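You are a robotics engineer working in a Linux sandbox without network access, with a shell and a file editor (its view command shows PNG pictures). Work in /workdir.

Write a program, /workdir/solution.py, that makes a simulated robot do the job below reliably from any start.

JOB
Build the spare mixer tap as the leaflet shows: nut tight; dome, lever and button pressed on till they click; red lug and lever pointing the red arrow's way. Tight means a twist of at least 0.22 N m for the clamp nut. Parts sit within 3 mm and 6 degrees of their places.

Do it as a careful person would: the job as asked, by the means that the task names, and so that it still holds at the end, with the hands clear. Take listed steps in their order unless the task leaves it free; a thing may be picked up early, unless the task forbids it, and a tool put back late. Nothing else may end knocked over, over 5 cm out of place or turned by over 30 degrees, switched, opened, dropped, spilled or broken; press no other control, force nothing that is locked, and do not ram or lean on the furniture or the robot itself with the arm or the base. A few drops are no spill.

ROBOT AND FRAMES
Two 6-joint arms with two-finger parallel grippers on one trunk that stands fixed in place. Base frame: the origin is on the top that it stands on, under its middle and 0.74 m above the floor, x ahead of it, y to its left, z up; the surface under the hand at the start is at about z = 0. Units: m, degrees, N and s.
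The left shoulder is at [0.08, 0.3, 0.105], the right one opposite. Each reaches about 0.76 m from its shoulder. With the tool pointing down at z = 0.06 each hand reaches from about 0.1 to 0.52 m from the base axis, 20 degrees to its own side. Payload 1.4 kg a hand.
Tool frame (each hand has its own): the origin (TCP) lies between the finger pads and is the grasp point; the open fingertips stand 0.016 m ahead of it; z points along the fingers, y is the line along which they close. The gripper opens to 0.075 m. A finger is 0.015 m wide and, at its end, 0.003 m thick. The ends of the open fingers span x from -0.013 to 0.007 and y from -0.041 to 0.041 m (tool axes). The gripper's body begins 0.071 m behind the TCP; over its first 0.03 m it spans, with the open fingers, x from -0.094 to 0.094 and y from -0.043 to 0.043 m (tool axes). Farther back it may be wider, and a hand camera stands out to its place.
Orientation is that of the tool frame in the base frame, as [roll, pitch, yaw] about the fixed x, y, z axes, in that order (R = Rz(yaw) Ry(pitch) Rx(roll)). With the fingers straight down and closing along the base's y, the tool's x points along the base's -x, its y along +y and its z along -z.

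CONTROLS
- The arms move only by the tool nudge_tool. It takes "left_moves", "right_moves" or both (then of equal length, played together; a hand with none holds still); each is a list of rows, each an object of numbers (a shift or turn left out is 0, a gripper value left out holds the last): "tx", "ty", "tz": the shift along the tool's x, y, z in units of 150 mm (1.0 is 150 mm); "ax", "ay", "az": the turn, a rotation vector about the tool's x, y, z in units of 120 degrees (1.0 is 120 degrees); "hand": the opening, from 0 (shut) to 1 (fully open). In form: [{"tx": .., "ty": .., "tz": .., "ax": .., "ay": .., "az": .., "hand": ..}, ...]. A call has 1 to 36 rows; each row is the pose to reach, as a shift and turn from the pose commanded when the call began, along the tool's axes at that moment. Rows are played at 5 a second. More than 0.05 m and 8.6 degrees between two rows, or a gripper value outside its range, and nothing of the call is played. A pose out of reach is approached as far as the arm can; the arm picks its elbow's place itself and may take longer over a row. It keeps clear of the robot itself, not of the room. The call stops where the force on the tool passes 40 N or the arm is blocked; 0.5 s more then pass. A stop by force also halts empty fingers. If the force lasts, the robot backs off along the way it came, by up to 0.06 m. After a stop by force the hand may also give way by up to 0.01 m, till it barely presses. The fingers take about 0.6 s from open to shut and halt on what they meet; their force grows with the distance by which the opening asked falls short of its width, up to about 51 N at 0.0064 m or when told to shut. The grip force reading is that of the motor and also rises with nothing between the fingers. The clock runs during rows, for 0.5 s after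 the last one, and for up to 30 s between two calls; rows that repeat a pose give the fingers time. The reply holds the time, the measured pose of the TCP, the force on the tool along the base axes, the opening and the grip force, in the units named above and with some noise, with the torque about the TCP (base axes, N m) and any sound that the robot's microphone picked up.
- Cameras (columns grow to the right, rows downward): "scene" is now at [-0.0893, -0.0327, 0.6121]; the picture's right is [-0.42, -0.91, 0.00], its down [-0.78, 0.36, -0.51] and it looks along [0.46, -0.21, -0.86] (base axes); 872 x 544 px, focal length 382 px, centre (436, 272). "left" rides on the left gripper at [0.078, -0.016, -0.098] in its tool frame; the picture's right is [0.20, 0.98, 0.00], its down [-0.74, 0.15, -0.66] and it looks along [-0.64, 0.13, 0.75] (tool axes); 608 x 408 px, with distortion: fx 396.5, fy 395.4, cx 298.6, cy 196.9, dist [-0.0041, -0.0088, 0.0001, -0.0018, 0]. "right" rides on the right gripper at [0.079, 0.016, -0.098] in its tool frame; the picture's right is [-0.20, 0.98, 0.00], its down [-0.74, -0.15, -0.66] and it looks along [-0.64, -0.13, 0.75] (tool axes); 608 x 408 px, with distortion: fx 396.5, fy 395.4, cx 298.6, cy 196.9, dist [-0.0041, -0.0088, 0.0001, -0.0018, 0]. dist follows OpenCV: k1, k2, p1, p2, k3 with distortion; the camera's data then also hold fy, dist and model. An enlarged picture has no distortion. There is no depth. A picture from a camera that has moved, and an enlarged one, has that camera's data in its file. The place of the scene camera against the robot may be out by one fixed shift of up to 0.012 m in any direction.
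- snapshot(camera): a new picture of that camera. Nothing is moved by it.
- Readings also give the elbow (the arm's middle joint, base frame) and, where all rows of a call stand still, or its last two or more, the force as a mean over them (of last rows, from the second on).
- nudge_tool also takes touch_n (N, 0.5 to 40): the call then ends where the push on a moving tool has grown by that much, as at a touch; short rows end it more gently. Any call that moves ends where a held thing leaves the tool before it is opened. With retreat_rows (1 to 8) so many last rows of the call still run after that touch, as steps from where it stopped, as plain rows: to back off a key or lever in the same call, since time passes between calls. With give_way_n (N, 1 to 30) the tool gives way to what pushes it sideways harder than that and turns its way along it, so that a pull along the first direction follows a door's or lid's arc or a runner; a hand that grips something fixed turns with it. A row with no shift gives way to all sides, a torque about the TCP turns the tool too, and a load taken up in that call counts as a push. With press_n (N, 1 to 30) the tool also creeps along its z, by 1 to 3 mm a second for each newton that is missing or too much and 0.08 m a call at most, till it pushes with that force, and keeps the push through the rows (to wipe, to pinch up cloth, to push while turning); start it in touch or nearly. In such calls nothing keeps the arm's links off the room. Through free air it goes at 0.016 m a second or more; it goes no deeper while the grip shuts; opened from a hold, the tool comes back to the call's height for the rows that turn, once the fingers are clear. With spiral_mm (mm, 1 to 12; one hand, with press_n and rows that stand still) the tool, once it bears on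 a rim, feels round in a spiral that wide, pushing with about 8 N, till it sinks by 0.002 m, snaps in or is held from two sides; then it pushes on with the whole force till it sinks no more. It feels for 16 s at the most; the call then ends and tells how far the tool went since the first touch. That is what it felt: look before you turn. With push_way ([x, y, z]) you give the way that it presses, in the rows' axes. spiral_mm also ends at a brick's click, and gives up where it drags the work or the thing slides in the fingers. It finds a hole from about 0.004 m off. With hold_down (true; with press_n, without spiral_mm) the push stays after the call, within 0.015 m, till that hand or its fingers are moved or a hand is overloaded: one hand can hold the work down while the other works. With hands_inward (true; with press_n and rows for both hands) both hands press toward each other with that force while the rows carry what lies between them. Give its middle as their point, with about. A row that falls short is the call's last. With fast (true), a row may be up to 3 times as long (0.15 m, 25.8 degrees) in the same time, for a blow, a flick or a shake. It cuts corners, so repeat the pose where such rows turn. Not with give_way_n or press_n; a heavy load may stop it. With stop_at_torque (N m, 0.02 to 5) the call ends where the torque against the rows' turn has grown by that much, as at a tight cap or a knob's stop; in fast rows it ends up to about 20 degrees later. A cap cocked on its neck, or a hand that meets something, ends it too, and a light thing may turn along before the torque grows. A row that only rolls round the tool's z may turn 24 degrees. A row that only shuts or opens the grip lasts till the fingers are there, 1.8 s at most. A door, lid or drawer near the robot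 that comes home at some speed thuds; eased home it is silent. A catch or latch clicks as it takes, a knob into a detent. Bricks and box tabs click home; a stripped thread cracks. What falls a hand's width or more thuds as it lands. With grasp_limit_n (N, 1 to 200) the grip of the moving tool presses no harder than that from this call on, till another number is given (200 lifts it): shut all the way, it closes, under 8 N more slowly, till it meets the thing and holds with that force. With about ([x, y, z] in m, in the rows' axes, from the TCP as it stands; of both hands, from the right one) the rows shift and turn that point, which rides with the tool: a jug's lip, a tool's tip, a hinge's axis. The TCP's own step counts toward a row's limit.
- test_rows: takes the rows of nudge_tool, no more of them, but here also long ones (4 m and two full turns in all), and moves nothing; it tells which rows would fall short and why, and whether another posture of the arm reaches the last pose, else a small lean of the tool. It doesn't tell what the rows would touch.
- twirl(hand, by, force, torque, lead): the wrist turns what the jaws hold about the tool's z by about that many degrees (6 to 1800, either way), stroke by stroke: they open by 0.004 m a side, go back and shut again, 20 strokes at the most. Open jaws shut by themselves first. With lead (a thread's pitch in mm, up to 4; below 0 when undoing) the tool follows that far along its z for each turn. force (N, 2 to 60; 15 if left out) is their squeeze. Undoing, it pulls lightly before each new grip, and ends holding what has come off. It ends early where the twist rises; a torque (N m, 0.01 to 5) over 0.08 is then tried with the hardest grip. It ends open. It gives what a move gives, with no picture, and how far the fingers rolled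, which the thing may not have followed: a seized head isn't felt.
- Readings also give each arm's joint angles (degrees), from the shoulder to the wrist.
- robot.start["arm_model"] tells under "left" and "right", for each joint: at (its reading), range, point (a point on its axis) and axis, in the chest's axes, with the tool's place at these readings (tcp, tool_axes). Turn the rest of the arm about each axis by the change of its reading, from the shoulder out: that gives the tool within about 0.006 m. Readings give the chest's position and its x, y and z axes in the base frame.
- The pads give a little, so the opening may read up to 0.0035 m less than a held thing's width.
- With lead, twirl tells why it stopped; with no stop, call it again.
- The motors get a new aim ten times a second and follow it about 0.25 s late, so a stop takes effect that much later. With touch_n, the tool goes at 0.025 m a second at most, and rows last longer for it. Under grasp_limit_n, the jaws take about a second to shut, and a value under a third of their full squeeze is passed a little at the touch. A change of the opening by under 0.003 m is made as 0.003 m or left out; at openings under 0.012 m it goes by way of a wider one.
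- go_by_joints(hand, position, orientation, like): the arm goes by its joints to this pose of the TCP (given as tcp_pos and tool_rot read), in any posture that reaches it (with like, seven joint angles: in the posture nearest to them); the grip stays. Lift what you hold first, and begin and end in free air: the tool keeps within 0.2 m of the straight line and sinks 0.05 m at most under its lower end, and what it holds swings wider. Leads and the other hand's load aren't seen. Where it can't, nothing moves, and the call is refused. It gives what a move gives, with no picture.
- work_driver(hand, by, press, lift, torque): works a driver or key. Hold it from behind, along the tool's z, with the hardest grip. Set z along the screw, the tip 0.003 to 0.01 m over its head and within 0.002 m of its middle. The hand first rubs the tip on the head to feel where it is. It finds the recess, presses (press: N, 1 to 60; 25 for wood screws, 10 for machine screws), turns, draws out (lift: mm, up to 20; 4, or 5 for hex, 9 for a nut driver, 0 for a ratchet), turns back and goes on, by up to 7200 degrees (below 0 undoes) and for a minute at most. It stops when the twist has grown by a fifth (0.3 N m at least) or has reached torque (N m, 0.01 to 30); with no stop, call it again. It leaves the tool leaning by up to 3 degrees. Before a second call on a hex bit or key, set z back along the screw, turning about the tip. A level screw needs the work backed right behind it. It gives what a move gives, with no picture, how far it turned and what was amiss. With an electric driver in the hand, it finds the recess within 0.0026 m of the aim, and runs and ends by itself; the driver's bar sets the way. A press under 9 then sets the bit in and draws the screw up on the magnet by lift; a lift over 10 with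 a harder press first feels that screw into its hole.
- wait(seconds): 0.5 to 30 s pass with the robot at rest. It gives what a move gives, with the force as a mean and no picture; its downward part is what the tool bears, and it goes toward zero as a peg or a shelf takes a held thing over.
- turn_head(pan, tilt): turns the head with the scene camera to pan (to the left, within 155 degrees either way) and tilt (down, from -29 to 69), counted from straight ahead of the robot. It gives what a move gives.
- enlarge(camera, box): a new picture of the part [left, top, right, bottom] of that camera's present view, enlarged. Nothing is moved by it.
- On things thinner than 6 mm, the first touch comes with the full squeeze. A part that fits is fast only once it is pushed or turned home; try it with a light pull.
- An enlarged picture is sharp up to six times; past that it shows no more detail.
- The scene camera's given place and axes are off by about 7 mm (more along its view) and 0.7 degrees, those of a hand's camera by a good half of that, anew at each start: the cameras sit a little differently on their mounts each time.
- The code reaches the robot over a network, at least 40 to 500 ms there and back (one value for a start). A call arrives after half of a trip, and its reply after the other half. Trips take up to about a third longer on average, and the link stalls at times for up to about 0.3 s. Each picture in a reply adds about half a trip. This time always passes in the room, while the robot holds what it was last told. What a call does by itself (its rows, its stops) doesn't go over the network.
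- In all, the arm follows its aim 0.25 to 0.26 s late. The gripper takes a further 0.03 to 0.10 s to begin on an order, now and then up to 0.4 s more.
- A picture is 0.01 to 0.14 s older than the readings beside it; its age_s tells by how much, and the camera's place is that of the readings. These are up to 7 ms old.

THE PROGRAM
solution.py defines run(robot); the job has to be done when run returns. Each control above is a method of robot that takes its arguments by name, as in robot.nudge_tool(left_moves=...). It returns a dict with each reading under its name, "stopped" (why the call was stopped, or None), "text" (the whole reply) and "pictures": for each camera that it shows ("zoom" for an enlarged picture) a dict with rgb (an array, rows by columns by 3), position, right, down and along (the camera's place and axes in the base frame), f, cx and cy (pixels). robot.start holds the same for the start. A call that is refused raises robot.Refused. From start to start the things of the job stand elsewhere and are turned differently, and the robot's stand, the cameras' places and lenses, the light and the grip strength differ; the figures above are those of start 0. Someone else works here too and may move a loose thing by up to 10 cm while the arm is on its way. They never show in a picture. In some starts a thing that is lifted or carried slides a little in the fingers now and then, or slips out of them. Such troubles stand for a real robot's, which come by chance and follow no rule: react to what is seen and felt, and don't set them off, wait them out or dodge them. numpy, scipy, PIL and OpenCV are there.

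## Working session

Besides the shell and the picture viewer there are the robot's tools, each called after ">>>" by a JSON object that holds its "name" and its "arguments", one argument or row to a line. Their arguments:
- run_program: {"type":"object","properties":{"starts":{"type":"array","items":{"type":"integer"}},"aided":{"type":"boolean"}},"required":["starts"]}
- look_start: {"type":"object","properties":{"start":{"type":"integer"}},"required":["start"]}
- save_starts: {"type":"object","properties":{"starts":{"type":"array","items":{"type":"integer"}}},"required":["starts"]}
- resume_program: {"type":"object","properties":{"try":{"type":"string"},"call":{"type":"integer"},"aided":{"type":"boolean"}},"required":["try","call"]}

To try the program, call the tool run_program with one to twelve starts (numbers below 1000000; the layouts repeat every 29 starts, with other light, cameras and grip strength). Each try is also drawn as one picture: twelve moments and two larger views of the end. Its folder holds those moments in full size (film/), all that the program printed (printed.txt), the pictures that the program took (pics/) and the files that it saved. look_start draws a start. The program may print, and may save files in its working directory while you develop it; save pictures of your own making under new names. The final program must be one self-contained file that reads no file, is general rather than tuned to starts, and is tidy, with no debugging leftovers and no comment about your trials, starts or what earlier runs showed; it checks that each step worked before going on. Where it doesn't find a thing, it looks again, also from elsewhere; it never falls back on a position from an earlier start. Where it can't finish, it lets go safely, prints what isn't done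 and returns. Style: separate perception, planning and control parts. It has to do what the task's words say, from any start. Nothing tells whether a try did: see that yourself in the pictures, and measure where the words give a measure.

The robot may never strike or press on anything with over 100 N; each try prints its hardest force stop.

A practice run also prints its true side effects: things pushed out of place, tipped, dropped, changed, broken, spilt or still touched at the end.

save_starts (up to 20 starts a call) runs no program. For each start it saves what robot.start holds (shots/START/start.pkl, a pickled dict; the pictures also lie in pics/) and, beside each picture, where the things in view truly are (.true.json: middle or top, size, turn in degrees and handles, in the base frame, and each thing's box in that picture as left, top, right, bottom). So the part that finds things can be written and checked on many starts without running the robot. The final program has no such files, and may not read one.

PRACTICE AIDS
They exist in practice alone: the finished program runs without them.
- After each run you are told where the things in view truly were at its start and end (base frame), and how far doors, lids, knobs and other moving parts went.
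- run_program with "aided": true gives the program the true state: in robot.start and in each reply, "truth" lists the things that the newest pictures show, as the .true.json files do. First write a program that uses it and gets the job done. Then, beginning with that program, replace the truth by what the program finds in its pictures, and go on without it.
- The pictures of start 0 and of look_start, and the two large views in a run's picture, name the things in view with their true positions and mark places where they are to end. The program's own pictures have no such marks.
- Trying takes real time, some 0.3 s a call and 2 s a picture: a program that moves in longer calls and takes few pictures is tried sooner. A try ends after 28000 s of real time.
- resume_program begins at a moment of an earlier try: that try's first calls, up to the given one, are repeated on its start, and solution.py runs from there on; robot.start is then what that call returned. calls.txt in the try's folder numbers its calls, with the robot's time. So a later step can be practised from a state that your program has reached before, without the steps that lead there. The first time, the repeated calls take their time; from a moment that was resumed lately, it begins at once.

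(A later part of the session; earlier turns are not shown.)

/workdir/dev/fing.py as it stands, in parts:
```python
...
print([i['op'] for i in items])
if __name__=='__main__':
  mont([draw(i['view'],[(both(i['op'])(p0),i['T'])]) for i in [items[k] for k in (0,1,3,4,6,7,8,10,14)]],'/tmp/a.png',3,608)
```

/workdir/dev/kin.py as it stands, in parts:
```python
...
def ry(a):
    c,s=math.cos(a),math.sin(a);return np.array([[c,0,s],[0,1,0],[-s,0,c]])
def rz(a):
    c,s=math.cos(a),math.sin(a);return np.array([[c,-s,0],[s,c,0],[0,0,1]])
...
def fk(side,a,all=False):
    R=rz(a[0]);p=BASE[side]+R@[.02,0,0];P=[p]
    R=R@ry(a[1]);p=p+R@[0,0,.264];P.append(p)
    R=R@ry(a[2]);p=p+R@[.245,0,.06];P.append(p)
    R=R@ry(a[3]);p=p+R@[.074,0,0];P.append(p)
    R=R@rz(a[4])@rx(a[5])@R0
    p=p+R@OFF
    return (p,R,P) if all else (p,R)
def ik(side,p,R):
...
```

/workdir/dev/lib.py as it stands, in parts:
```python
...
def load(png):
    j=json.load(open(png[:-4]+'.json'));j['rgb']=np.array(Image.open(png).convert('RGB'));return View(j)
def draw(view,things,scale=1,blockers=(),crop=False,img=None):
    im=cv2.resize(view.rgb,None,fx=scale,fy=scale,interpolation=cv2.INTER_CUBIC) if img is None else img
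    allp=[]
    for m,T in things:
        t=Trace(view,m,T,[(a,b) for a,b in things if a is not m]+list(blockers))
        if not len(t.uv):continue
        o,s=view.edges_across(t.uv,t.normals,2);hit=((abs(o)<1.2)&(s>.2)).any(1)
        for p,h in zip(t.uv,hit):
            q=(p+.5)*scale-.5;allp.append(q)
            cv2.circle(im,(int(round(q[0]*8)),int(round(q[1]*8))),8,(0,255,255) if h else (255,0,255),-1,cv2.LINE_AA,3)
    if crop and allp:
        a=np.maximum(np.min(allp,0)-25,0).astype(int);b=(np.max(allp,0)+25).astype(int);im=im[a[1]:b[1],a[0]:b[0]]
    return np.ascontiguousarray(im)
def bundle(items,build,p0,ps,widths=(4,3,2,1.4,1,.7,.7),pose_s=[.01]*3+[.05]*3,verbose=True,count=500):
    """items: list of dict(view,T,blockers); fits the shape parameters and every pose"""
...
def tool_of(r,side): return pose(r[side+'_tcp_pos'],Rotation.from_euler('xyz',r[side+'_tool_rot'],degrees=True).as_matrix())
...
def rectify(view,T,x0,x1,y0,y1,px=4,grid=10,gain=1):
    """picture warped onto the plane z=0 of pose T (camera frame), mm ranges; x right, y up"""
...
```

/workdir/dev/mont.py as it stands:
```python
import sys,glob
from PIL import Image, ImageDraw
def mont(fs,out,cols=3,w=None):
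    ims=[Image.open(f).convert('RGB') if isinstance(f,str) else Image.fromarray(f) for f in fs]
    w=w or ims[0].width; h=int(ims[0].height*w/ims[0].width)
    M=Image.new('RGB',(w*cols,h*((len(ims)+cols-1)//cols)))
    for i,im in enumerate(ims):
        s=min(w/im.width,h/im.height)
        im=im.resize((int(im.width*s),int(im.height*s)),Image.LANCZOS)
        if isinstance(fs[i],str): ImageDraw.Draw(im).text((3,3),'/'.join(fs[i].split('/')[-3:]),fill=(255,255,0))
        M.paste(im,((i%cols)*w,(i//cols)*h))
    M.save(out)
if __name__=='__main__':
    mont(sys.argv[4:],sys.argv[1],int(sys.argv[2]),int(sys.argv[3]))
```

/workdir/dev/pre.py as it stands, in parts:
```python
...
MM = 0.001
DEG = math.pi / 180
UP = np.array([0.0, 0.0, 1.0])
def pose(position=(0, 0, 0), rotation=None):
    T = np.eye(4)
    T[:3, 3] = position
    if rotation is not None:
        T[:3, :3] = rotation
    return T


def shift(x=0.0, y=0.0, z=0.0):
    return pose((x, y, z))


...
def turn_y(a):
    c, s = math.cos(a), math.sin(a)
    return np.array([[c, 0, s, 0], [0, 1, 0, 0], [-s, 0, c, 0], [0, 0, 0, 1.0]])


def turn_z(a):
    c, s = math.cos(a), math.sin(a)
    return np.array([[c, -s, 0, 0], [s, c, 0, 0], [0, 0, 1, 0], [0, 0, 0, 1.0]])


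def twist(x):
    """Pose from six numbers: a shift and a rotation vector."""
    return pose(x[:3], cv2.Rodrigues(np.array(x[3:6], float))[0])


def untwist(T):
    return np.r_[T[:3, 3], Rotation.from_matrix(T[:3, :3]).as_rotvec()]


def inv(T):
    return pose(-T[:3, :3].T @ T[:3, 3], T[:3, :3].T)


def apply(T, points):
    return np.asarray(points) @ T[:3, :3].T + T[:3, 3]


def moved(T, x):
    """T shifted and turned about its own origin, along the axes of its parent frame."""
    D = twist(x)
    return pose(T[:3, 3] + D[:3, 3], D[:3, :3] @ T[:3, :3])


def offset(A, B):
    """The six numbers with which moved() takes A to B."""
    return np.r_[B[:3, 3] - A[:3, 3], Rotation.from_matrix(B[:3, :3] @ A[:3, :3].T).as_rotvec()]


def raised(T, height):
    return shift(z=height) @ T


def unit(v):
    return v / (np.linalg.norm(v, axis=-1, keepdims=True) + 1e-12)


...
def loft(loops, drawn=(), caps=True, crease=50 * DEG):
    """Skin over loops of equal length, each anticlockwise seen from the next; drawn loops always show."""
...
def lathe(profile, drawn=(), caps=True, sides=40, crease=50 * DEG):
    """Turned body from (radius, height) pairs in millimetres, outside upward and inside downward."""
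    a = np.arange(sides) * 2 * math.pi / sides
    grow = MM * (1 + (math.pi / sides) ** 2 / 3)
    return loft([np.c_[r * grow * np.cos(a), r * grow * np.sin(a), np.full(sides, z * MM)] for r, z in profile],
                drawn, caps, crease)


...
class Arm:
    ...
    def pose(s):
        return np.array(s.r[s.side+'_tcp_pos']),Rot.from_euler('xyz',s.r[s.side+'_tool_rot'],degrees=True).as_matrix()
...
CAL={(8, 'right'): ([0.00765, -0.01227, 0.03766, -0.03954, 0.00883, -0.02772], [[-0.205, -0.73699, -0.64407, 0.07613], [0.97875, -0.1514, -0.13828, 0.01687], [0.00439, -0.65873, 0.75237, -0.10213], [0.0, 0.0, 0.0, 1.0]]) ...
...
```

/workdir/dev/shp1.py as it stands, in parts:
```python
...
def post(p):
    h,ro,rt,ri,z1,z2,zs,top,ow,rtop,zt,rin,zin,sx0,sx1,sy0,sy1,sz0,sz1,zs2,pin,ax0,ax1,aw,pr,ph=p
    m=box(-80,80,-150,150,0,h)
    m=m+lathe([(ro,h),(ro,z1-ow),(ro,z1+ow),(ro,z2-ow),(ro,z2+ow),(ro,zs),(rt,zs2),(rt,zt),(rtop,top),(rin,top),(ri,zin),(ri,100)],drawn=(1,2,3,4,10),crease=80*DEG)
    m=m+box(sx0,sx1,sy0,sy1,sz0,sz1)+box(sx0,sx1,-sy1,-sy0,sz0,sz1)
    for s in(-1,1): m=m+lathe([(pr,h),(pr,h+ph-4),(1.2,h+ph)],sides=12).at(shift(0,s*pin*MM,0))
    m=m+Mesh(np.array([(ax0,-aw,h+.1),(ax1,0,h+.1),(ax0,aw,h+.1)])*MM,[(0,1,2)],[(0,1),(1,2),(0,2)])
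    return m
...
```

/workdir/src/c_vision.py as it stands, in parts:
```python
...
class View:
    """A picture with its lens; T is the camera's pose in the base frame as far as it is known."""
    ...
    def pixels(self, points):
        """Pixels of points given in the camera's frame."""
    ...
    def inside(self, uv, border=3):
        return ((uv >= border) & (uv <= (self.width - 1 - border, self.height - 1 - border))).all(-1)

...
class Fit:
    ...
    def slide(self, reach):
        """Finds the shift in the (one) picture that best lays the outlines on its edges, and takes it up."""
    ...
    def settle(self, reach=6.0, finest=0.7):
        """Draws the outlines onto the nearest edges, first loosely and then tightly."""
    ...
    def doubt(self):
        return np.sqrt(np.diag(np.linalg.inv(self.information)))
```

View /tmp/a.png

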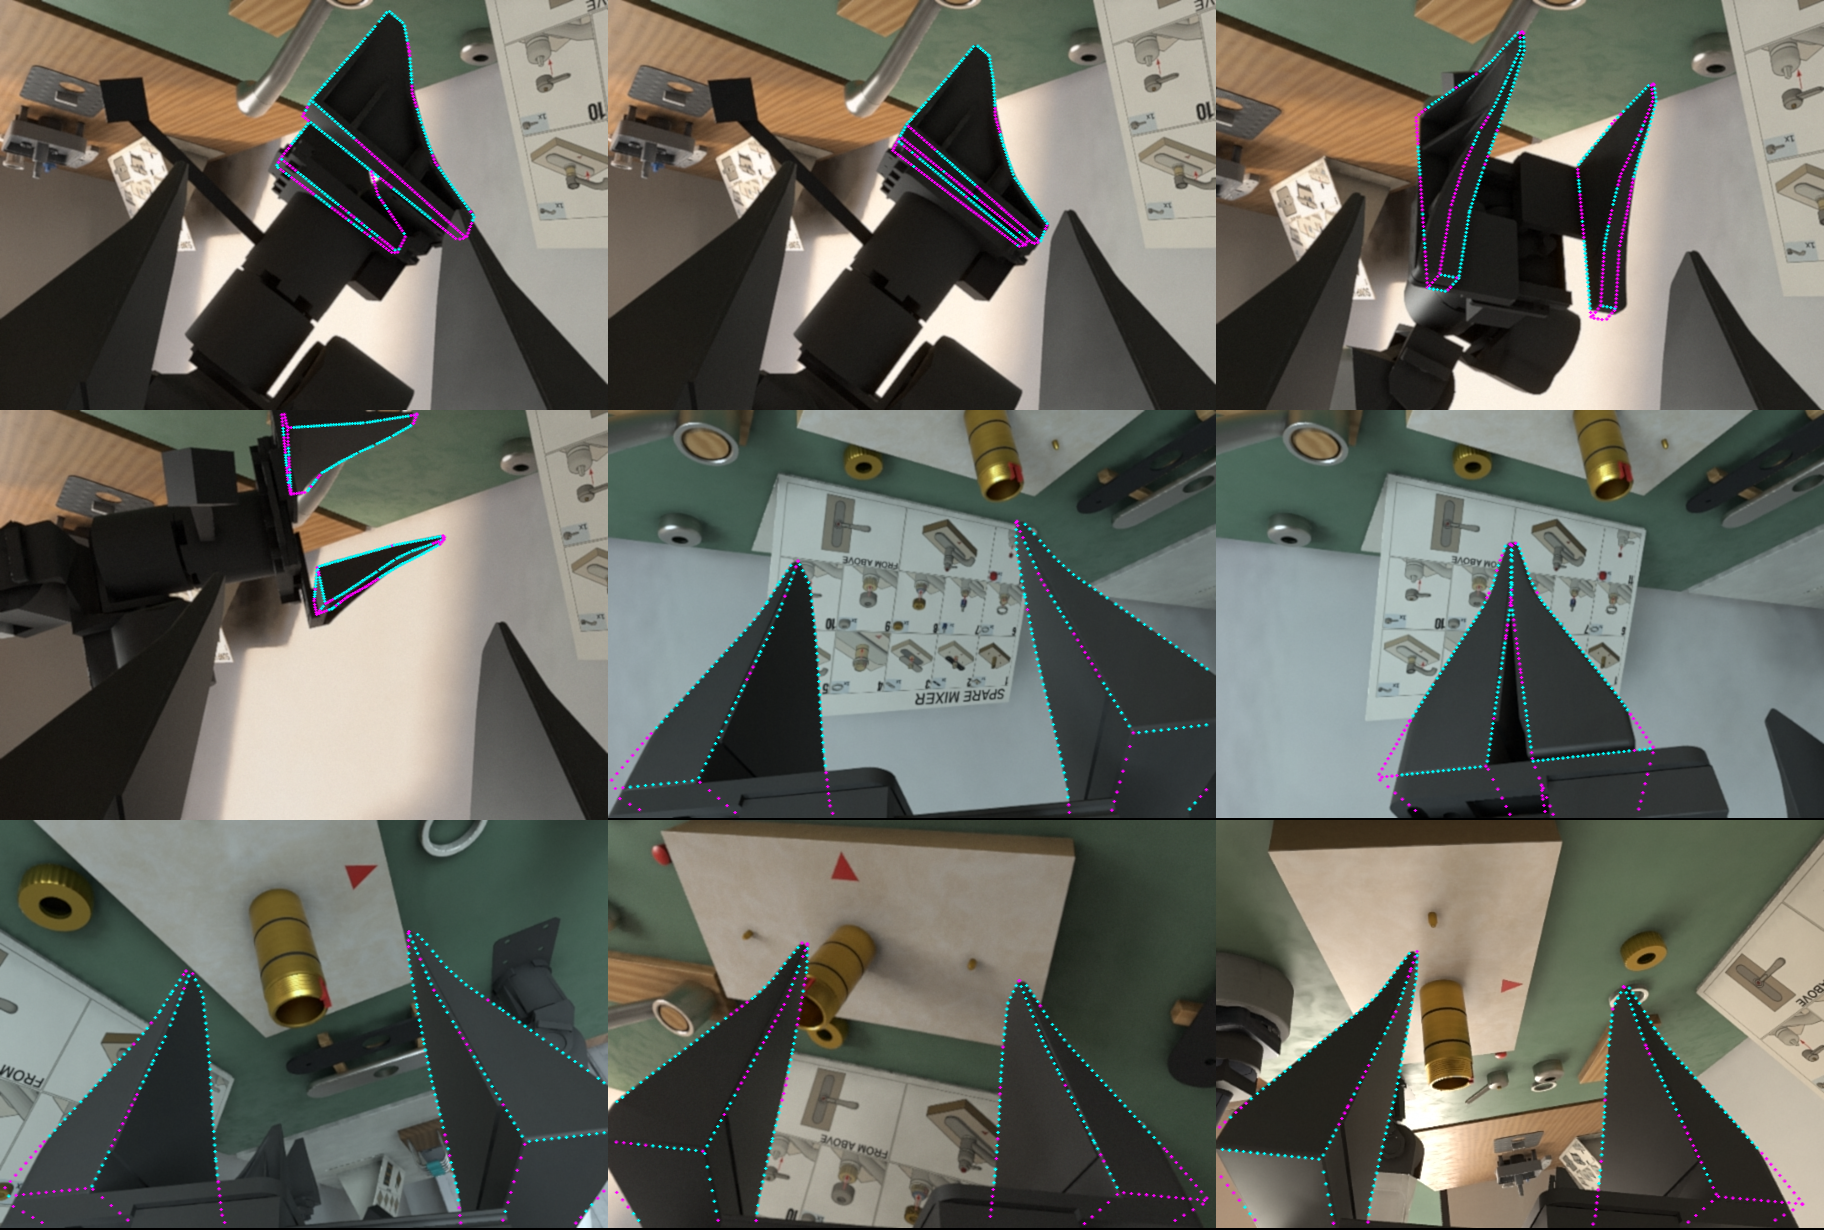

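```bash
cd /workdir/dev; cat > fing3.py <<'E'
from fing import *
ZS=[-62,-50,-40,-28,-16,-6,4,15]
def finger(p,s,op):
    back=p[0:8];th=p[8:16];fr=p[16];frb=p[17];inn=p[18:21];tip=p[21];base=p[22]
    loops=[]
    for k,z in enumerate(ZS):
        if k==7:z=tip
        if k==0:z=base
        f=fr+(frb-fr)*(16-z)/78
        y0=op/2+inn[0]+inn[1]*max(0,-16-z)/46
        y1=op/2+inn[2]*max(0,-16-z)/46
        l=np.array([(back[k],y1,z),(f,y0,z),(f,op/2+th[k],z),(back[k],min(op/2+th[k],y1+(th[k] if k>4 else 10)),z)])
        if s<0:l=(l*(1,-1,1))[::-1]
        loops.append(l*MM)
    return loft(loops)
def both(op): return lambda p:finger(p,1,op)+finger(p,-1,op)
p0=np.array([-96,-93,-61,-44.5,-31,-23,-16,-5.2, 23,22.3,18.2,13.4,8.4,5.7,4.25,2., 5.9,6.6,0.1,4.3,6,15.8,-62.3])
ps=np.r_[[3]*8,[2]*8,2,2,.3,1,1,2,3]
items=items[:8]
for st in range(29):
    d=pickle.load(open(f'../shots/{st}/start.pkl','rb'))
    for side in('left','right'):
        v=View(d['pictures'][side]);items.append(dict(view=v,T=inv(v.T)@tool_of(d,side),op=75.,own=2,st=st))
for i in items:
    i['T0']=i['T'];v=i['view'];m=both(i['op'])(p0);T0=i['T'];best=None
    for dz in (-.004,0,.004):
        f=Fit(lambda x:[(v,m,T0@twist(x))],[.004]*3+[.008]*3,start=[0,0,dz,0,0,0]).slide(24).settle(12)
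        if best is None or f.support>best.support:best=f
    i['T']=T0@twist(best.x);i['s']=[.002]*3+[.002]*3
p=bundle(items,both,p0,ps,widths=(3,2,2,1.4,1.4,1,1,.7))
D=np.array([untwist(inv(i['T'])@i['T0']) for i in items[8:]]) # told tool in true tool
Dc=np.array([offset(inv(i['T0']),inv(i['T'])) for i in items[8:]])*np.r_[[1e3]*3,[1/DEG]*3]
print('camera true - nominal: mean',Dc.mean(0).round(2),'\nsd',Dc.std(0).round(2),'\nmax',abs(Dc).max(0).round(1))
print('left',Dc[::2].mean(0).round(2),'right',Dc[1::2].mean(0).round(2))
print([ (inv(i['T0'])[:3,3]*1e3).round(1) for i in items[8:14]])
pickle.dump(p,open('/tmp/fp.pkl','wb'))
v=items[7];w=items[9]
mont([draw(i['view'],[(both(i['op'])(p),i['T'])],4)[y:y+816,x:x+1216] for i,x,y in ((v,600,400),(w,600,300))],'/tmp/a.png',2,800)
E
python3 fing3.py
```

```text
0.075 dict_keys(['tag', 'pic', 'side', 'r'])
0.0 dict_keys(['tag', 'pic', 'side', 'r'])
[75.0, 0.0, 75.0, 75.0, 75.0, 75.0, 75.0, 0.0, 75.0, 75.0, 75.0, 75.0, 75.0, 75.0, 75.0, 75.0, 75.0, 75.0, 75.0, 75.0]
p [-95.38 -93.24 -57.07 -43.32 -30.72 -24.03 -17.12  -4.87  21.4   21.5   17.51  12.59   7.55   5.07   3.56   1.     6.44   6.79   0.99   2.8    4.72  16.93 -62.86] 
 sd [0.33 0.31 0.3  0.25 0.25 0.25 0.25 0.26 0.05 0.04 0.04 0.04 0.04 0.03 0.04 0.06 0.24 0.24 0.02 0.03 0.05 0.07 0.05] 
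 support [0.51 0.44 0.56 0.42 0.61 0.52 0.8  0.7  0.84 0.83 0.85 0.9  0.85 0.78 0.73 0.82 0.84 0.75 0.86 0.75 0.8  0.87 0.76 0.82 0.76 0.81 0.78 0.89 0.82 0.89 0.78 0.79 0.85
 0.63 0.81 0.84 0.72 0.85 0.76 0.85 0.71 0.74 0.74 0.76 0.71 0.74 0.86 0.8  0.82 0.75 0.76 0.78 0.83 0.82 0.81 0.84 0.81 0.75 0.84 0.79 0.71 0.73 0.53 0.67 0.67 0.67]
camera true - nominal: mean [-0.18 -0.35 -1.    0.05  0.19  0.11] 
sd [3.06 2.46 3.9  0.4  0.32 0.27] 
max [ 7.5  6.4 11.2  1.   1.4  0.7]
left [-0.84 -0.06 -0.93  0.37  0.16  0.18] right [ 0.49 -0.64 -1.08 -0.27  0.21  0.04]
[array([ 79. , -15.1, -98.1]), array([ 78.9,  15.7, -98.3]), array([ 79.6, -16.9, -97.9]), array([ 78.4,  15.7, -98. ]), array([ 77.8, -16.3, -98.2]), array([ 79.1,  16.6, -97.9])]
```

View /tmp/a.png

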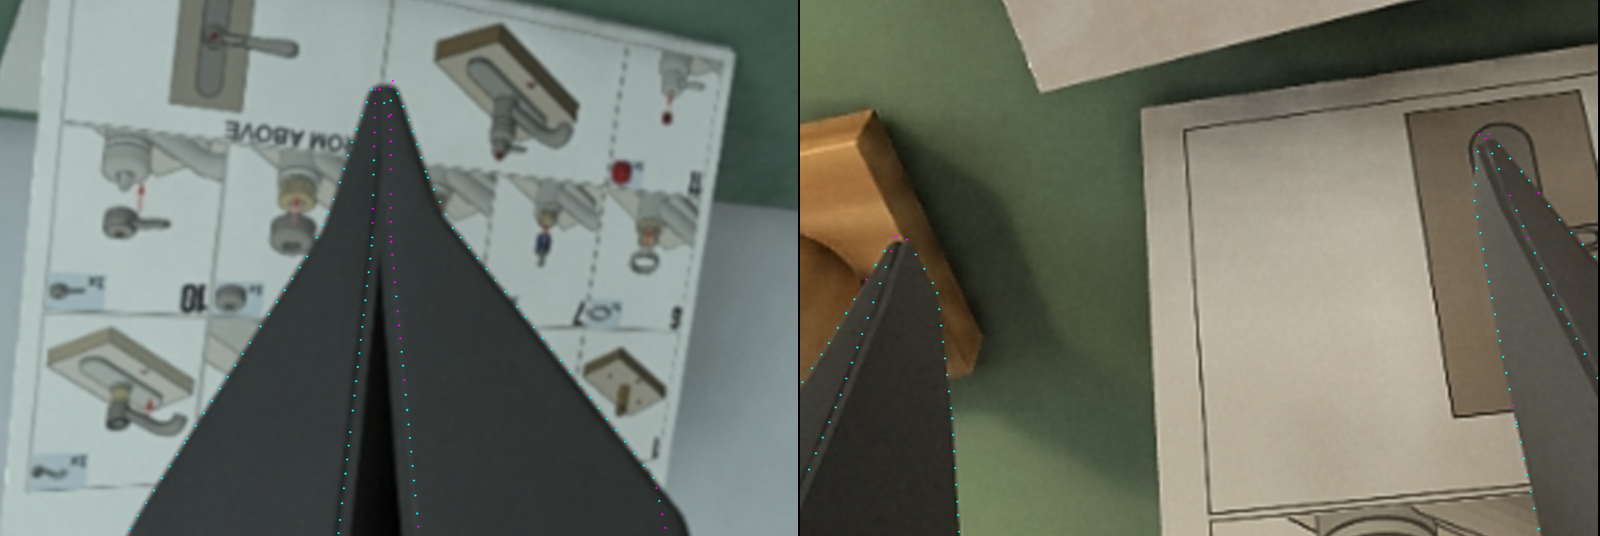

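```bash
cd /workdir/dev; cat > v.py <<'E'
from lib import *
L6=pickle.load(open('../runs/006_start8/log.pkl','rb'));L7=pickle.load(open('../runs/007_start8/log.pkl','rb'))
for st in range(29):
    th=json.load(open(f'../shots/{st}/pics/000_scene.true.json'))['things']
    print(st,[(t['name'][:7],t['centre'],t['yaw'],t['tilt']) for t in th if 'spout' in t['name']])
th=json.load(open(f'../shots/8/pics/000_scene.true.json'))['things']
t=[t for t in th if t['name']=='swivel spout'][0]
S=pose(t['centre'])@turn_z((t['yaw']-90)*DEG)@turn_y(2*DEG)@shift(-.0855,0,-.063)
print(S)
XZ=pose((0,0,0),np.array([[1,0,0],[0,0,-1],[0,1,0]]))
ims=[rectify(View(e['pic']),inv(e['C'])@S@XZ,-40,210,-20,140,3.5,gain=1.3) for e in (L7[9],L7[7],L6[11],L7[8])]
mont(ims,'/tmp/a.png',2)
E
python3 v.py
```

```text
0 [('swivel ', [0.42, -0.645, 0.023], 26.0, 30), ('spout s', [0.453, -0.495, 0.029], -90.0, 0)]
1 [('swivel ', [0.5, -0.089, 0.028], 112.0, 33), ('spout s', [0.502, -0.11, 0.029], -61.0, 0)]
2 [('swivel ', [0.427, -0.197, 0.031], -174.0, 25), ('spout s', [0.448, -0.11, 0.029], -88.0, 0)]
3 [('swivel ', [0.496, -0.245, 0.031], -166.0, 25), ('spout s', [0.453, -0.195, 0.029], -90.0, 0)]
4 [('swivel ', [0.432, -0.342, 0.021], 14.0, 90), ('spout s', [0.433, -0.199, 0.029], -98.0, 0)]
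5 [('swivel ', [0.493, -0.134, 0.077], 21.0, 2), ('spout s', [0.491, -0.128, 0.029], -69.0, 0)]
6 [('swivel ', [0.484, -0.604, 0.029], 66.0, 33), ('spout s', [0.453, -0.495, 0.029], -90.0, 0)]
7 [('swivel ', [0.496, -0.281, 0.031], 178.0, 25), ('spout s', [0.484, -0.2, 0.029], -110.0, 0)]
8 [('swivel ', [0.378, -0.304, 0.077], 0.0, 2), ('spout s', [0.378, -0.298, 0.029], -90.0, 0)]
9 [('swivel ', [0.481, -0.499, 0.077], 4.0, 2), ('spout s', [0.481, -0.492, 0.029], -86.0, 0)]
10 [('swivel ', [0.348, -0.149, 0.031], 72.0, 25), ('spout s', [0.435, -0.19, 0.029], -92.0, 0)]
11 [('swivel ', [0.437, -0.305, 0.077], -2.0, 2), ('spout s', [0.437, -0.298, 0.029], -92.0, 0)]
12 [('swivel ', [0.41, -0.39, 0.024], -89.0, 31), ('spout s', [0.377, -0.38, 0.029], -74.0, 0)]
13 [('swivel ', [0.528, -0.077, 0.027], -108.0, 32), ('spout s', [0.527, -0.106, 0.029], -69.0, 0)]
14 [('swivel ', [0.52, -0.087, 0.077], 10.0, 2), ('spout s', [0.519, -0.081, 0.029], -80.0, 0)]
15 [('swivel ', [0.62, -0.302, 0.023], 31.0, 30), ('spout s', [0.523, -0.304, 0.029], -76.0, 0)]
16 [('swivel ', [0.461, 0.133, 0.023], 133.0, 30), ('spout s', [0.253, -0.175, 0.029], -135.0, 0)]
17 [('swivel ', [0.567, -0.328, 0.048], -164.0, 15), ('spout s', [0.519, -0.301, 0.029], -92.0, 0)]
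18 [('swivel ', [0.481, -0.118, 0.077], -24.0, 2), ('spout s', [0.483, -0.112, 0.029], -114.0, 0)]
19 [('swivel ', [0.318, -0.455, 0.023], -8.0, 30), ('spout s', [0.453, -0.295, 0.029], -90.0, 0)]
20 [('swivel ', [0.474, -0.312, 0.077], -3.0, 2), ('spout s', [0.474, -0.305, 0.029], -93.0, 0)]
21 [('swivel ', [0.538, -0.278, 0.031], -84.0, 25), ('spout s', [0.463, -0.32, 0.029], -102.0, 0)]
22 [('swivel ', [0.475, -0.234, 0.024], -81.0, 31), ('spout s', [0.445, -0.284, 0.029], -89.0, 0)]
23 [('swivel ', [0.442, -0.218, 0.077], 0.0, 2), ('spout s', [0.441, -0.212, 0.029], -91.0, 0)]
24 [('swivel ', [0.468, -0.307, 0.023], -29.0, 30), ('spout s', [0.437, -0.223, 0.029], -93.0, 0)]
25 [('swivel ', [0.503, -0.518, 0.077], -7.0, 2)]
26 [('swivel ', [0.439, -0.302, 0.031], -168.0, 25), ('spout s', [0.42, -0.252, 0.029], -110.0, 0)]
27 [('swivel ', [0.47, -0.255, 0.023], 87.0, 30), ('spout s', [0.488, -0.12, 0.029], -90.0, 0)]
28 [('swivel ', [0.511, -0.219, 0.077], -21.0, 2), ('spout s', [0.513, -0.213, 0.029], -111.0, 0)]
[[ 0.      1.      0.      0.378 ]
 [-0.9994  0.     -0.0349 -0.2164]
 [-0.0349  0.      0.9994  0.017 ]
 [ 0.      0.      0.      1.    ]]
```

View /tmp/a.png

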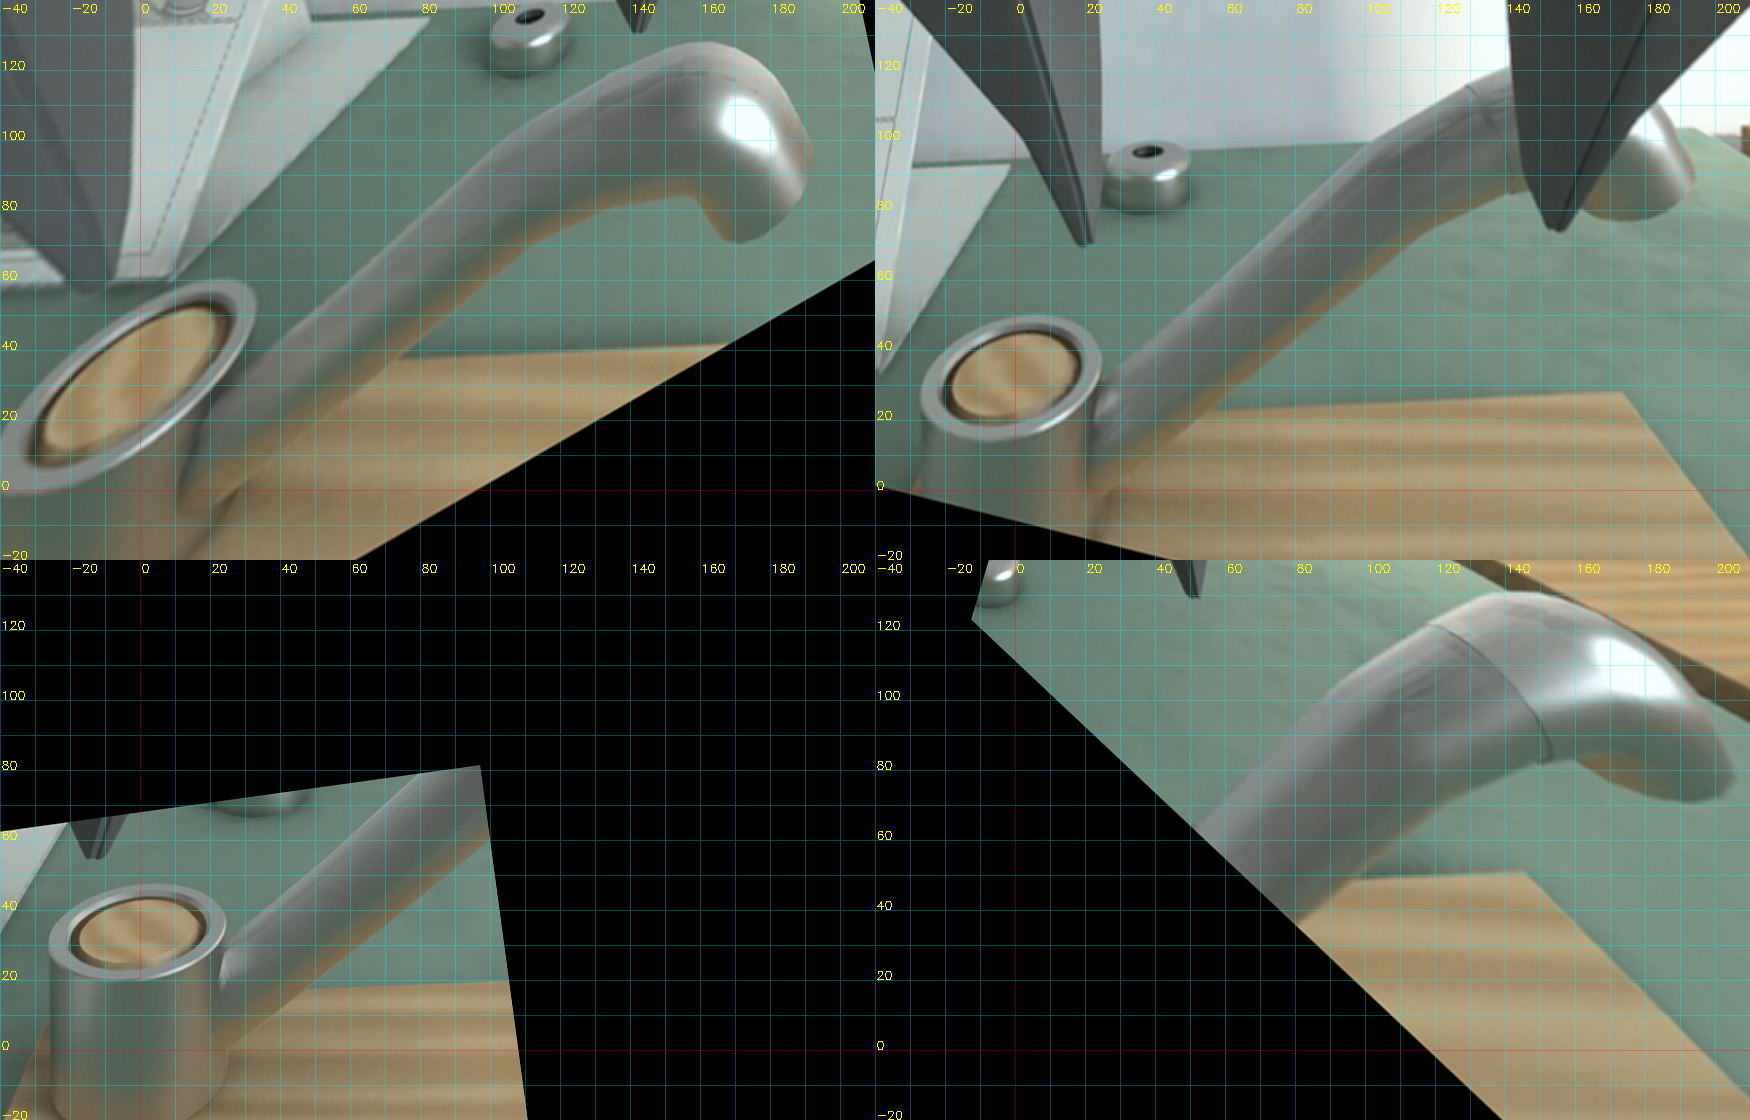

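```bash
cd /workdir/dev; cat > shp3.py <<'E'
from lib import *
exec(open('cal.txt').read())
L6=pickle.load(open('../runs/006_start8/log.pkl','rb'));L7=pickle.load(open('../runs/007_start8/log.pkl','rb'))
exec(open('fing3.py').read().split('p0=')[0].replace('from fing import *',''))
FP=pickle.load(open('/tmp/fp.pkl','rb'))
def blk(side,op=75.,st=8): return [(both(op)(FP),inv(np.array(CAL[st,side][1])))]
def tube(path,sides=16):
    path=np.array(path,float);c=path[:,:2];t=unit(np.gradient(c,axis=0));t[1:-1]=unit(unit(c[2:]-c[1:-1])+unit(c[1:-1]-c[:-2]))
    a=np.arange(sides)*2*math.pi/sides;loops=[]
    for (x,z,r),(tx,tz) in zip(path,t):
        loops.append(np.c_[x-tz*r*np.sin(a),r*np.cos(a),z+tx*r*np.sin(a)]*MM)
    return loft(loops,crease=70*DEG)
def spout(p):
    ro,ri,h,rt=p[:4]
    return lathe([(ri,0),(ro,0),(ro,h-1),(rt,h),(ri,h),(ri,h-12)],caps=False,drawn=(2,4),crease=80*DEG)+tube(p[4:].reshape(-1,3))
p0=np.r_[24.5,19.5,41,23.5,[22,21,11.5, 62,53,11.7, 100,85,12, 120,99,12.5, 140,108,13, 158,112,14, 172,108,14.5, 179,98,14.5, 181,88,14.5]]
ps=np.r_[.1,.5,2,.5,[.1,3,1, .1,3,1, .1,3,1, .1,3,1, .1,3,1, .1,3,1, 3,3,1, 3,1,1, 3,3,1]]
S=pose((.378,-.2164,.017-.006))@turn_z(-90*DEG)@turn_y(2*DEG)
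items=[]
for e in [L7[7],L7[8],L7[9],L6[11],L6[13]]+L7[10:13]:
    v=View(e['pic']);v.T=e['C'];items.append(dict(view=v,T=inv(v.T)@S,blockers=blk(e['side'])))
    if e['tag']=='grip':items[-1]['blockers'].append((both(75.)(FP),inv(v.T)@e['other']))
for k in range(7,11):
    v=load(f'../runs/003_start8/pics/{k:03d}_zoom.png');T=inv(v.T)@raised(S,.006);T=moved(T,[0.0077,-0.0069,-0.0064,0.0203,0.0148,0.0015])
    if v.inside(v.pixels(apply(T,[[.09,0,.07]]))).all(): items.append(dict(view=v,T=T,blockers=[]));print(k)
if __name__=='__main__':
  m=spout(p0)
  for i in items:
    v=i['view'];T0=i['T0']=i['T'];f=Fit(lambda x:[(v,m,moved(T0,x))],[.003]*3+[.004]*3,i['blockers']).slide(40).settle(12);i['T']=moved(T0,f.x);i['s']=[.002]*3+[.001]*3
  p=bundle(items,spout,p0,ps,widths=(6,5,4,3,2,2,1.4,1,1,.7))
  for i in items:
    o=offset(i['view'].T@i['T0'],i['view'].T@i['T']);print('  ',(o[:3]*1e3).round(1),(o[3:]/DEG).round(1))
  V=spout(p).vertices*1e3;print(V.min(0),V.max(0))
  mont([draw(i['view'],[(spout(p),i['T'])],1,i['blockers']) for i in items[:9]],'/tmp/a.png',3,608)
E
python3 shp3.py
```

```text
8
p [ 24.69  17.69  41.33  22.92  21.99  18.63  11.    62.    52.02  11.91 100.05  85.76  13.09 119.97  99.83  13.83 139.99 108.96  15.7  157.99 114.82  18.21 172.43 107.82
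  14.71 175.35  97.04  16.74 176.48  95.05  16.69] 
 sd [0.04 0.05 0.1  0.2  0.1  0.15 0.06 0.1  0.14 0.04 0.1  0.15 0.04 0.1  0.16 0.06 0.1  0.17 0.06 0.1  0.22 0.1  0.41 0.41 0.38 0.34 0.46 0.14 0.24 0.21 0.12] 
 support [0.88 0.75 0.82 0.77 0.83 0.86 0.86 0.79 0.73]
   [ 0.3  0.7 -0.3] [ 0.1  0.1 -0. ]
   [1.2 0.8 0. ] [-0.2  0.2  0.2]
   [-1.  -0.8  1.2] [ 0.1  0.1 -0. ]
   [ 1.4  1.  -0.1] [ 0.4 -0.1 -0.3]
   [1.1 0.8 1.2] [ 0.1  0.1 -0.1]
   [ 2.  -0.6  5.3] [-0.1  0.1  0.2]
   [ 2.1 -0.4  5.1] [-0.1  0.1  0.2]
   [ 3.1 -2.5  3.9] [-0.1  0.   0.1]
   [-2.5  0.7  3.2] [-0.1  0.1 -0.2]
[-24.7456 -24.7456   0.    ] [190.9852  24.7456 132.988 ]
```

View /tmp/a.png

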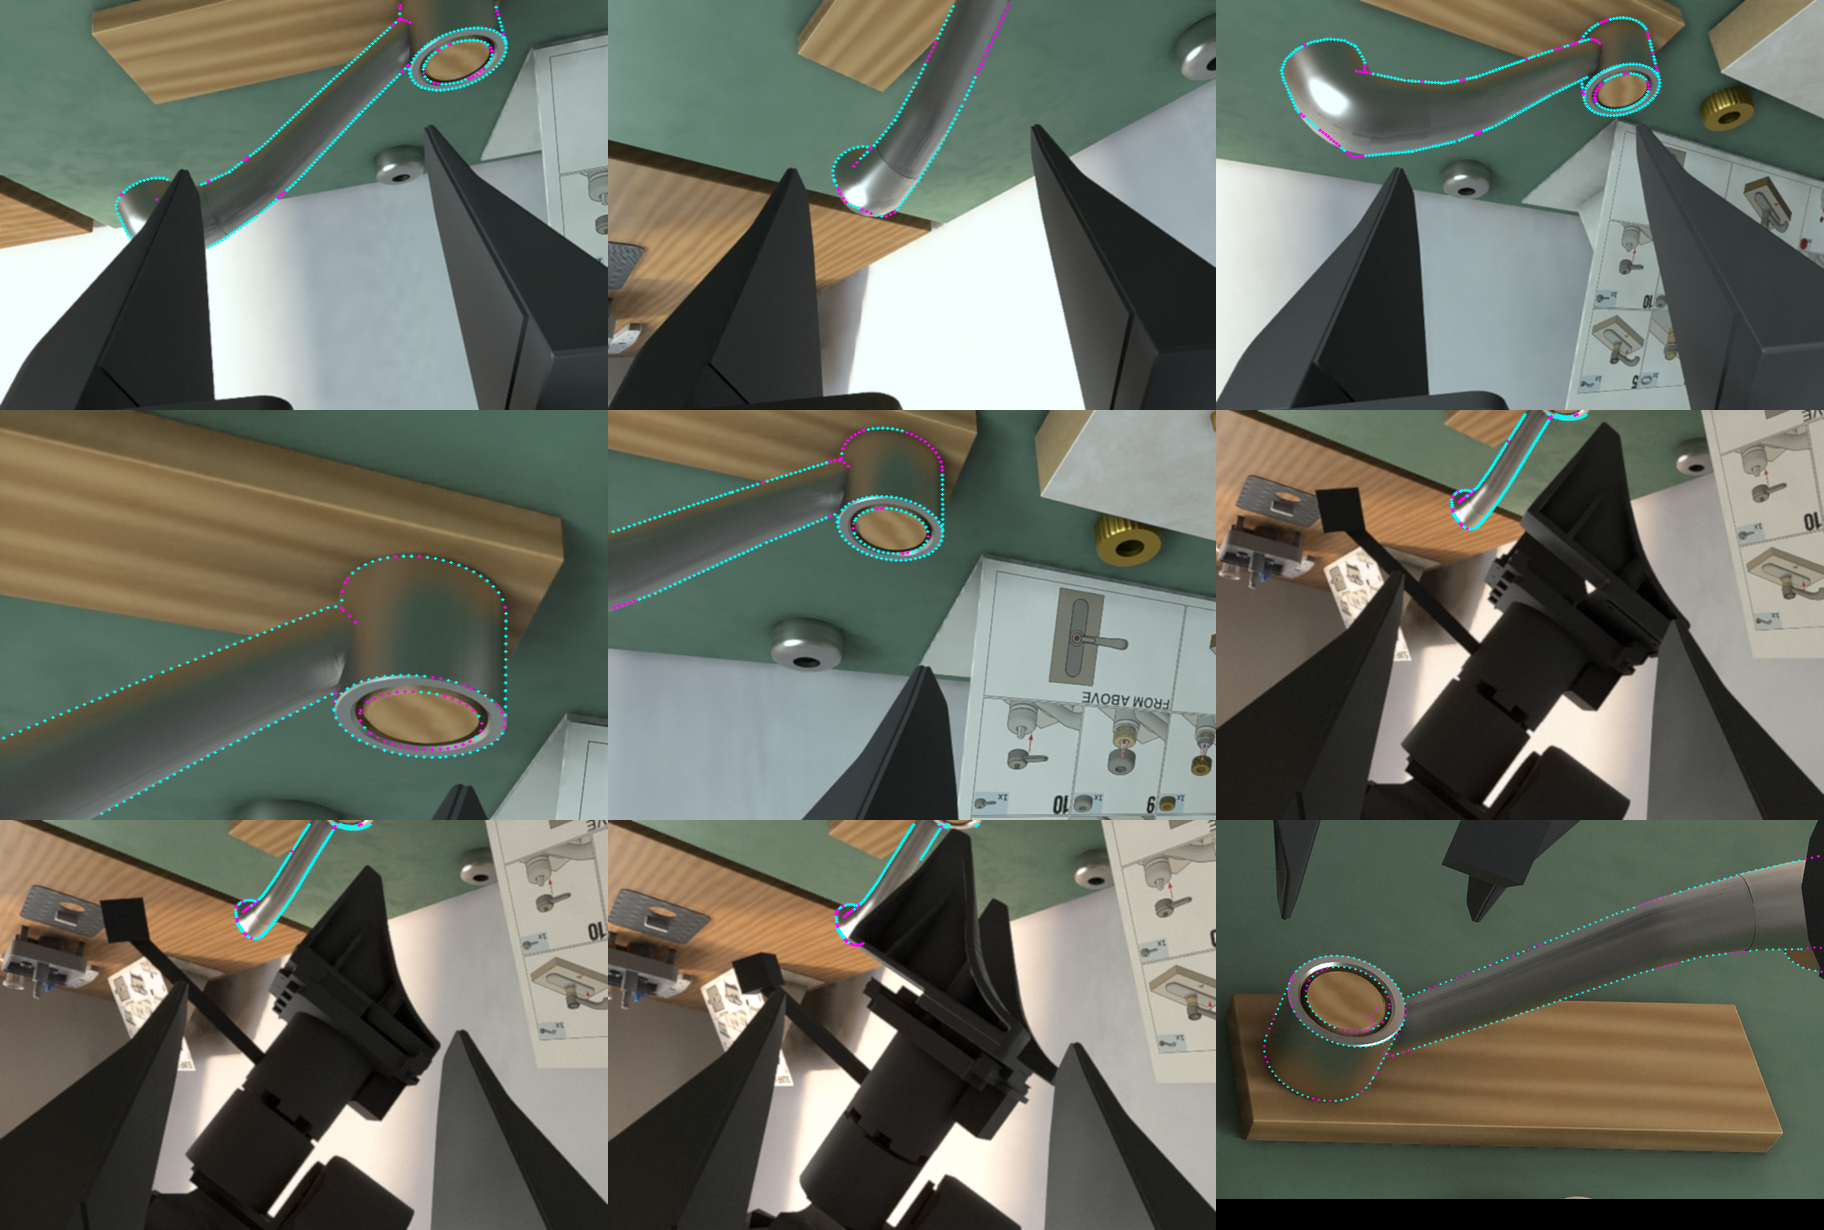

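```bash
cd /workdir/dev; cat > brdz.py <<'E'
from shp3 import *
from shp1 import post
import kin
from scipy.optimize import least_squares
ALL=pickle.load(open('/tmp/board_all.pkl','rb'))
pb=np.array([36.6,18.75,17.8,14.3,65.15,94.2,108,122.7,1.24,16.5,119.9,14.9,121.9,13.8,17.6,3.6,6.0,108.8,122.9,109,95.75,53.5,73.5,11,2.77,10.7])
M=post(pb);FM=both(75.)(FP)
def fkT(side,a):
    p,R=kin.fk(side,a);return pose(p,R)
def grav(side,a):
    p,R,P=kin.fk(side,a,True)
    ms=[(1.0,(P[0]+P[1])/2),(1.0,(P[1]+P[2])/2),(.4,(P[2]+P[3])/2),(.4,P[3]),(.8,p+R@[-.04,0,-.1])]
    n=kin.rz(a[0])@[0,1,0];ax=[UP,n,n,n,kin.rz(a[0])@kin.ry(a[1]+a[2]+a[3])@UP,R[:,2]]
    pts=[P[0],P[0],P[1],P[2],P[3],P[3]];first=[0,0,1,2,3,4]
    return np.array([sum(np.cross(c-pts[j],[0,0,-9.81*m])@ax[j] for m,c in ms[first[j]:]) for j in range(6)])
DATA={}
for st,items in ALL.items():
  for side in ('right','left'):
    I=[i for i in items if i['e']['side']==side]
    Tr=[tool_of(i['e']['r'],side) for i in I]
    Xs=np.array([untwist(inv(T)@i['view'].told) for T,i in zip(Tr,I)]);X=twist(Xs.mean(0))
    V=[i['view'] for i in I[::4]]
    f=Fit(lambda x:[(V[0],FM,inv(moved(X,x)))],[.004]*3+[.006]*3).slide(24).settle(12)
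    f=Fit(lambda x:[(v,FM,inv(moved(X,x))) for v in V],[.004]*3+[.006]*3,start=f.x).settle(4)
    print(st,side,(Xs.mean(0)[:3]*1e3).round(1),Xs.mean(0)[3:],(Xs.std(0)*1e3).round(2),'mount',(f.x[:3]*1e3).round(1),(f.x[3:]/DEG).round(2),(f.doubt()*1e3).round(2),f.support)
    obs=[]
    for i,T in zip(I,Tr):
        v=i['view'];T0=i['T'];g=Fit(lambda x:[(v,M,moved(T0,x))],[.01]*3+[.04]*3,[(FM,inv(moved(X,f.x)))]).settle(4)
        a=kin.ik(side,T[:3,3],T[:3,:3]);obs.append((a,grav(side,a),moved(T0,g.x),g.information))
    DATA[st,side]=(X,f.x,f.information,obs,I[0]['B'])
pickle.dump(DATA,open('/tmp/caldata.pkl','wb'))
E
python3 brdz.py
cat > brdz2.py <<'E'
from lib import *
import kin
from scipy.optimize import least_squares
DATA=pickle.load(open('/tmp/caldata.pkl','rb'))
def fkT(side,a):
    p,R=kin.fk(side,a);return pose(p,R)
for useg in (0,1):
 for (st,side),(X,mx,mi,obs,B) in DATA.items():
    Lm=np.linalg.cholesky(np.linalg.inv(np.linalg.inv(mi)+np.diag([.0005**2]*3+[.003**2]*3))).T
    def res(x):
        out=[]
        for a,g,T,inf in obs:
            C=fkT(side,a+x[:6]+useg*x[16:22]*g)@moved(X,x[6:12])
            Bp=moved(B,[x[12],x[13],x[14],0,0,x[15]])
            out.append(offset(T,inv(C)@Bp)/np.r_[[.0007]*3,[.003]*3])
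        return np.r_[np.ravel(out),Lm@(x[6:12]-mx),x[:6]/.04,x[12:16]/[.0005,.0005,.01,.006],x[16:]/.01]
    x=least_squares(res,np.r_[np.zeros(6),mx,np.zeros(10)],loss='soft_l1').x;r=res(x)[:6*len(obs)].reshape(-1,6)
    print(st,side,'rms',(r[:,:3].std(0)*.7).round(1),(r[:,3:].std(0)*.003/DEG).round(2),'off',(x[:6]/DEG).round(1),'dmount',((x[6:9]-mx[:3])*1e3).round(1),((x[9:12]-mx[3:])/DEG).round(2),'board',(x[12:15]*1e3).round(1),(x[17:]/DEG).round(2) if useg else '')
E
python3 brdz2.py
```

```text
8
8 right [ 78.4  16.3 -97.9] [-0.5138 -0.6325  1.692 ] [0.36 0.36 0.22 1.11 1.38 1.36] mount [-3.1 -0.8 -2.2] [-0.14 -0.07  0.06] [0.14 0.2  0.13 0.94 1.85 1.5 ] 0.7256140350877193
8 left [ 77.6 -16.5 -97.6] [-0.598  -0.4888  1.3041] [0.34 0.64 0.13 0.74 0.82 0.99] mount [ 0.5 -4.6 -3.2] [-0.28  0.24 -0.86] [0.15 0.21 0.15 1.02 2.03 1.62] 0.666896551724138
11 right [ 78.7  16.6 -98.2] [-0.5145 -0.6332  1.6895] [0.31 0.23 0.2  1.34 1.04 1.57] mount [-2.5 -1.4 -2.7] [ 0.04 -0.    0.35] [0.14 0.2  0.14 0.94 1.86 1.55] 0.6958333333333333
11 left [ 79.2 -15.5 -98.2] [-0.6    -0.4878  1.3036] [0.6  0.4  0.21 1.24 1.48 1.39] mount [ 3.4 -4.3 -3.8] [-0.03  0.21  0.  ] [0.16 0.23 0.16 0.99 2.   1.72] 0.6448979591836734
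19 right [ 78.8  16.2 -98.2] [-0.5132 -0.6324  1.6894] [0.39 0.38 0.3  1.28 1.37 1.69] mount [-0.7  0.6 -0.5] [-0.6   0.13  0.15] [0.15 0.21 0.15 0.94 1.96 1.56] 0.7103202846975089
19 left [ 79.3 -15.9 -98.5] [-0.5992 -0.4885  1.3024] [0.54 0.61 0.35 1.41 1.1  1.77] mount [-7.2 -3.8  4.2] [0.11 0.24 0.42] [0.14 0.19 0.12 0.9  1.85 1.51] 0.7494163424124514
8 right rms [0.9 0.7 0.6] [0.17 0.14 0.14] off [ 0.2 -0.3  0.1 -0.7  0.7 -2.2] dmount [ 0.6  0.4 -0.7] [ 0.37 -0.04 -0.07] board [0.7 0.7 6. ] 
8 left rms [1.2 0.9 0.5] [0.13 0.14 0.12] off [-0.9 -0.   0.3 -1.   1.5  2.1] dmount [ 0.  -0.9 -0.9] [0.02 0.22 0.16] board [ 0.3 -0.1  4.1] 
11 right rms [1.  1.6 0.7] [0.18 0.24 0.13] off [ 3.1  0.2  0.1 -3.5 -0.9 -1.1] dmount [ 0.8  0.5 -0.2] [ 0.37 -0.26 -0.08] board [0.5 6.4 4.1] 
11 left rms [0.8 0.7 0.5] [0.13 0.09 0.15] off [ 1.   0.6  0.1  2.1  2.8 -1.4] dmount [-0.4 -0.4  0.1] [-0.44  0.05  0.06] board [-0.5  3.2  4.6] 
19 right rms [0.5 0.5 0.5] [0.1  0.1  0.12] off [ 1.2 -0.  -0.3 -0.6 -3.   2.1] dmount [ 0.6  0.3 -0.6] [ 0.41 -0.01 -0.02] board [0.7 0.4 5.8] 
19 left rms [0.6 0.9 0.6] [0.12 0.1  0.14] off [-0.1 -0.  -0.9 -4.2 -0.5  3.8] dmount [ 0.6 -1.  -2.6] [-0.43  0.07  0.12] board [20.4 -0.5  7.7] 
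8 right rms [0.7 0.7 0.5] [0.15 0.13 0.13] off [ 0.2 -0.5  0.4 -0.7  0.7 -2.2] dmount [ 0.7  0.4 -0.1] [ 0.37 -0.07 -0.06] board [0.3 0.2 5.4] [ 0.02 -0.03  0.16  1.23  0.02]
8 left rms [0.9 0.8 0.5] [0.12 0.13 0.14] off [-0.9 -0.3  0.5 -0.9  1.5  2.1] dmount [ 0.1 -0.9 -0.3] [0.05 0.32 0.15] board [0.  0.2 4. ] [ 0.03 -0.05  0.06  1.25 -0.01]
11 right rms [1.  1.6 0.4] [0.18 0.23 0.15] off [ 3.1 -1.4 -1.3 -3.7 -1.2 -0.5] dmount [ 0.5  0.7 -0.5] [ 0.26 -0.12 -0.09] board [0.5 2.2 3.1] [ 0.16  0.46  0.3   0.23 -0.03]
11 left rms [0.8 0.6 0.4] [0.14 0.09 0.14] off [ 1.   0.6 -0.   1.9  2.8 -1.4] dmount [-0.4 -0.5  0.3] [-0.48  0.06  0.06] board [-0.5  3.3  3.6] [-0.02  0.07  0.25  0.23  0.01]
19 right rms [0.4 0.4 0.4] [0.07 0.09 0.12] off [ 1.3 -0.6 -0.3 -1.  -3.1  2.1] dmount [ 0.6  0.2 -0.1] [ 0.36 -0.02 -0.  ] board [0.2 0.  3.7] [0.05 0.12 0.26 0.69 0.02]
19 left rms [0.6 0.8 0.7] [0.15 0.11 0.15] off [-0.8 -1.4 -1.  -4.4 -0.3  3.6] dmount [ 0.7 -0.7 -1.3] [-0.35  0.07  0.11] board [15.8 -0.5  5.7] [0.11 0.18 0.26 1.23 0.02]
```

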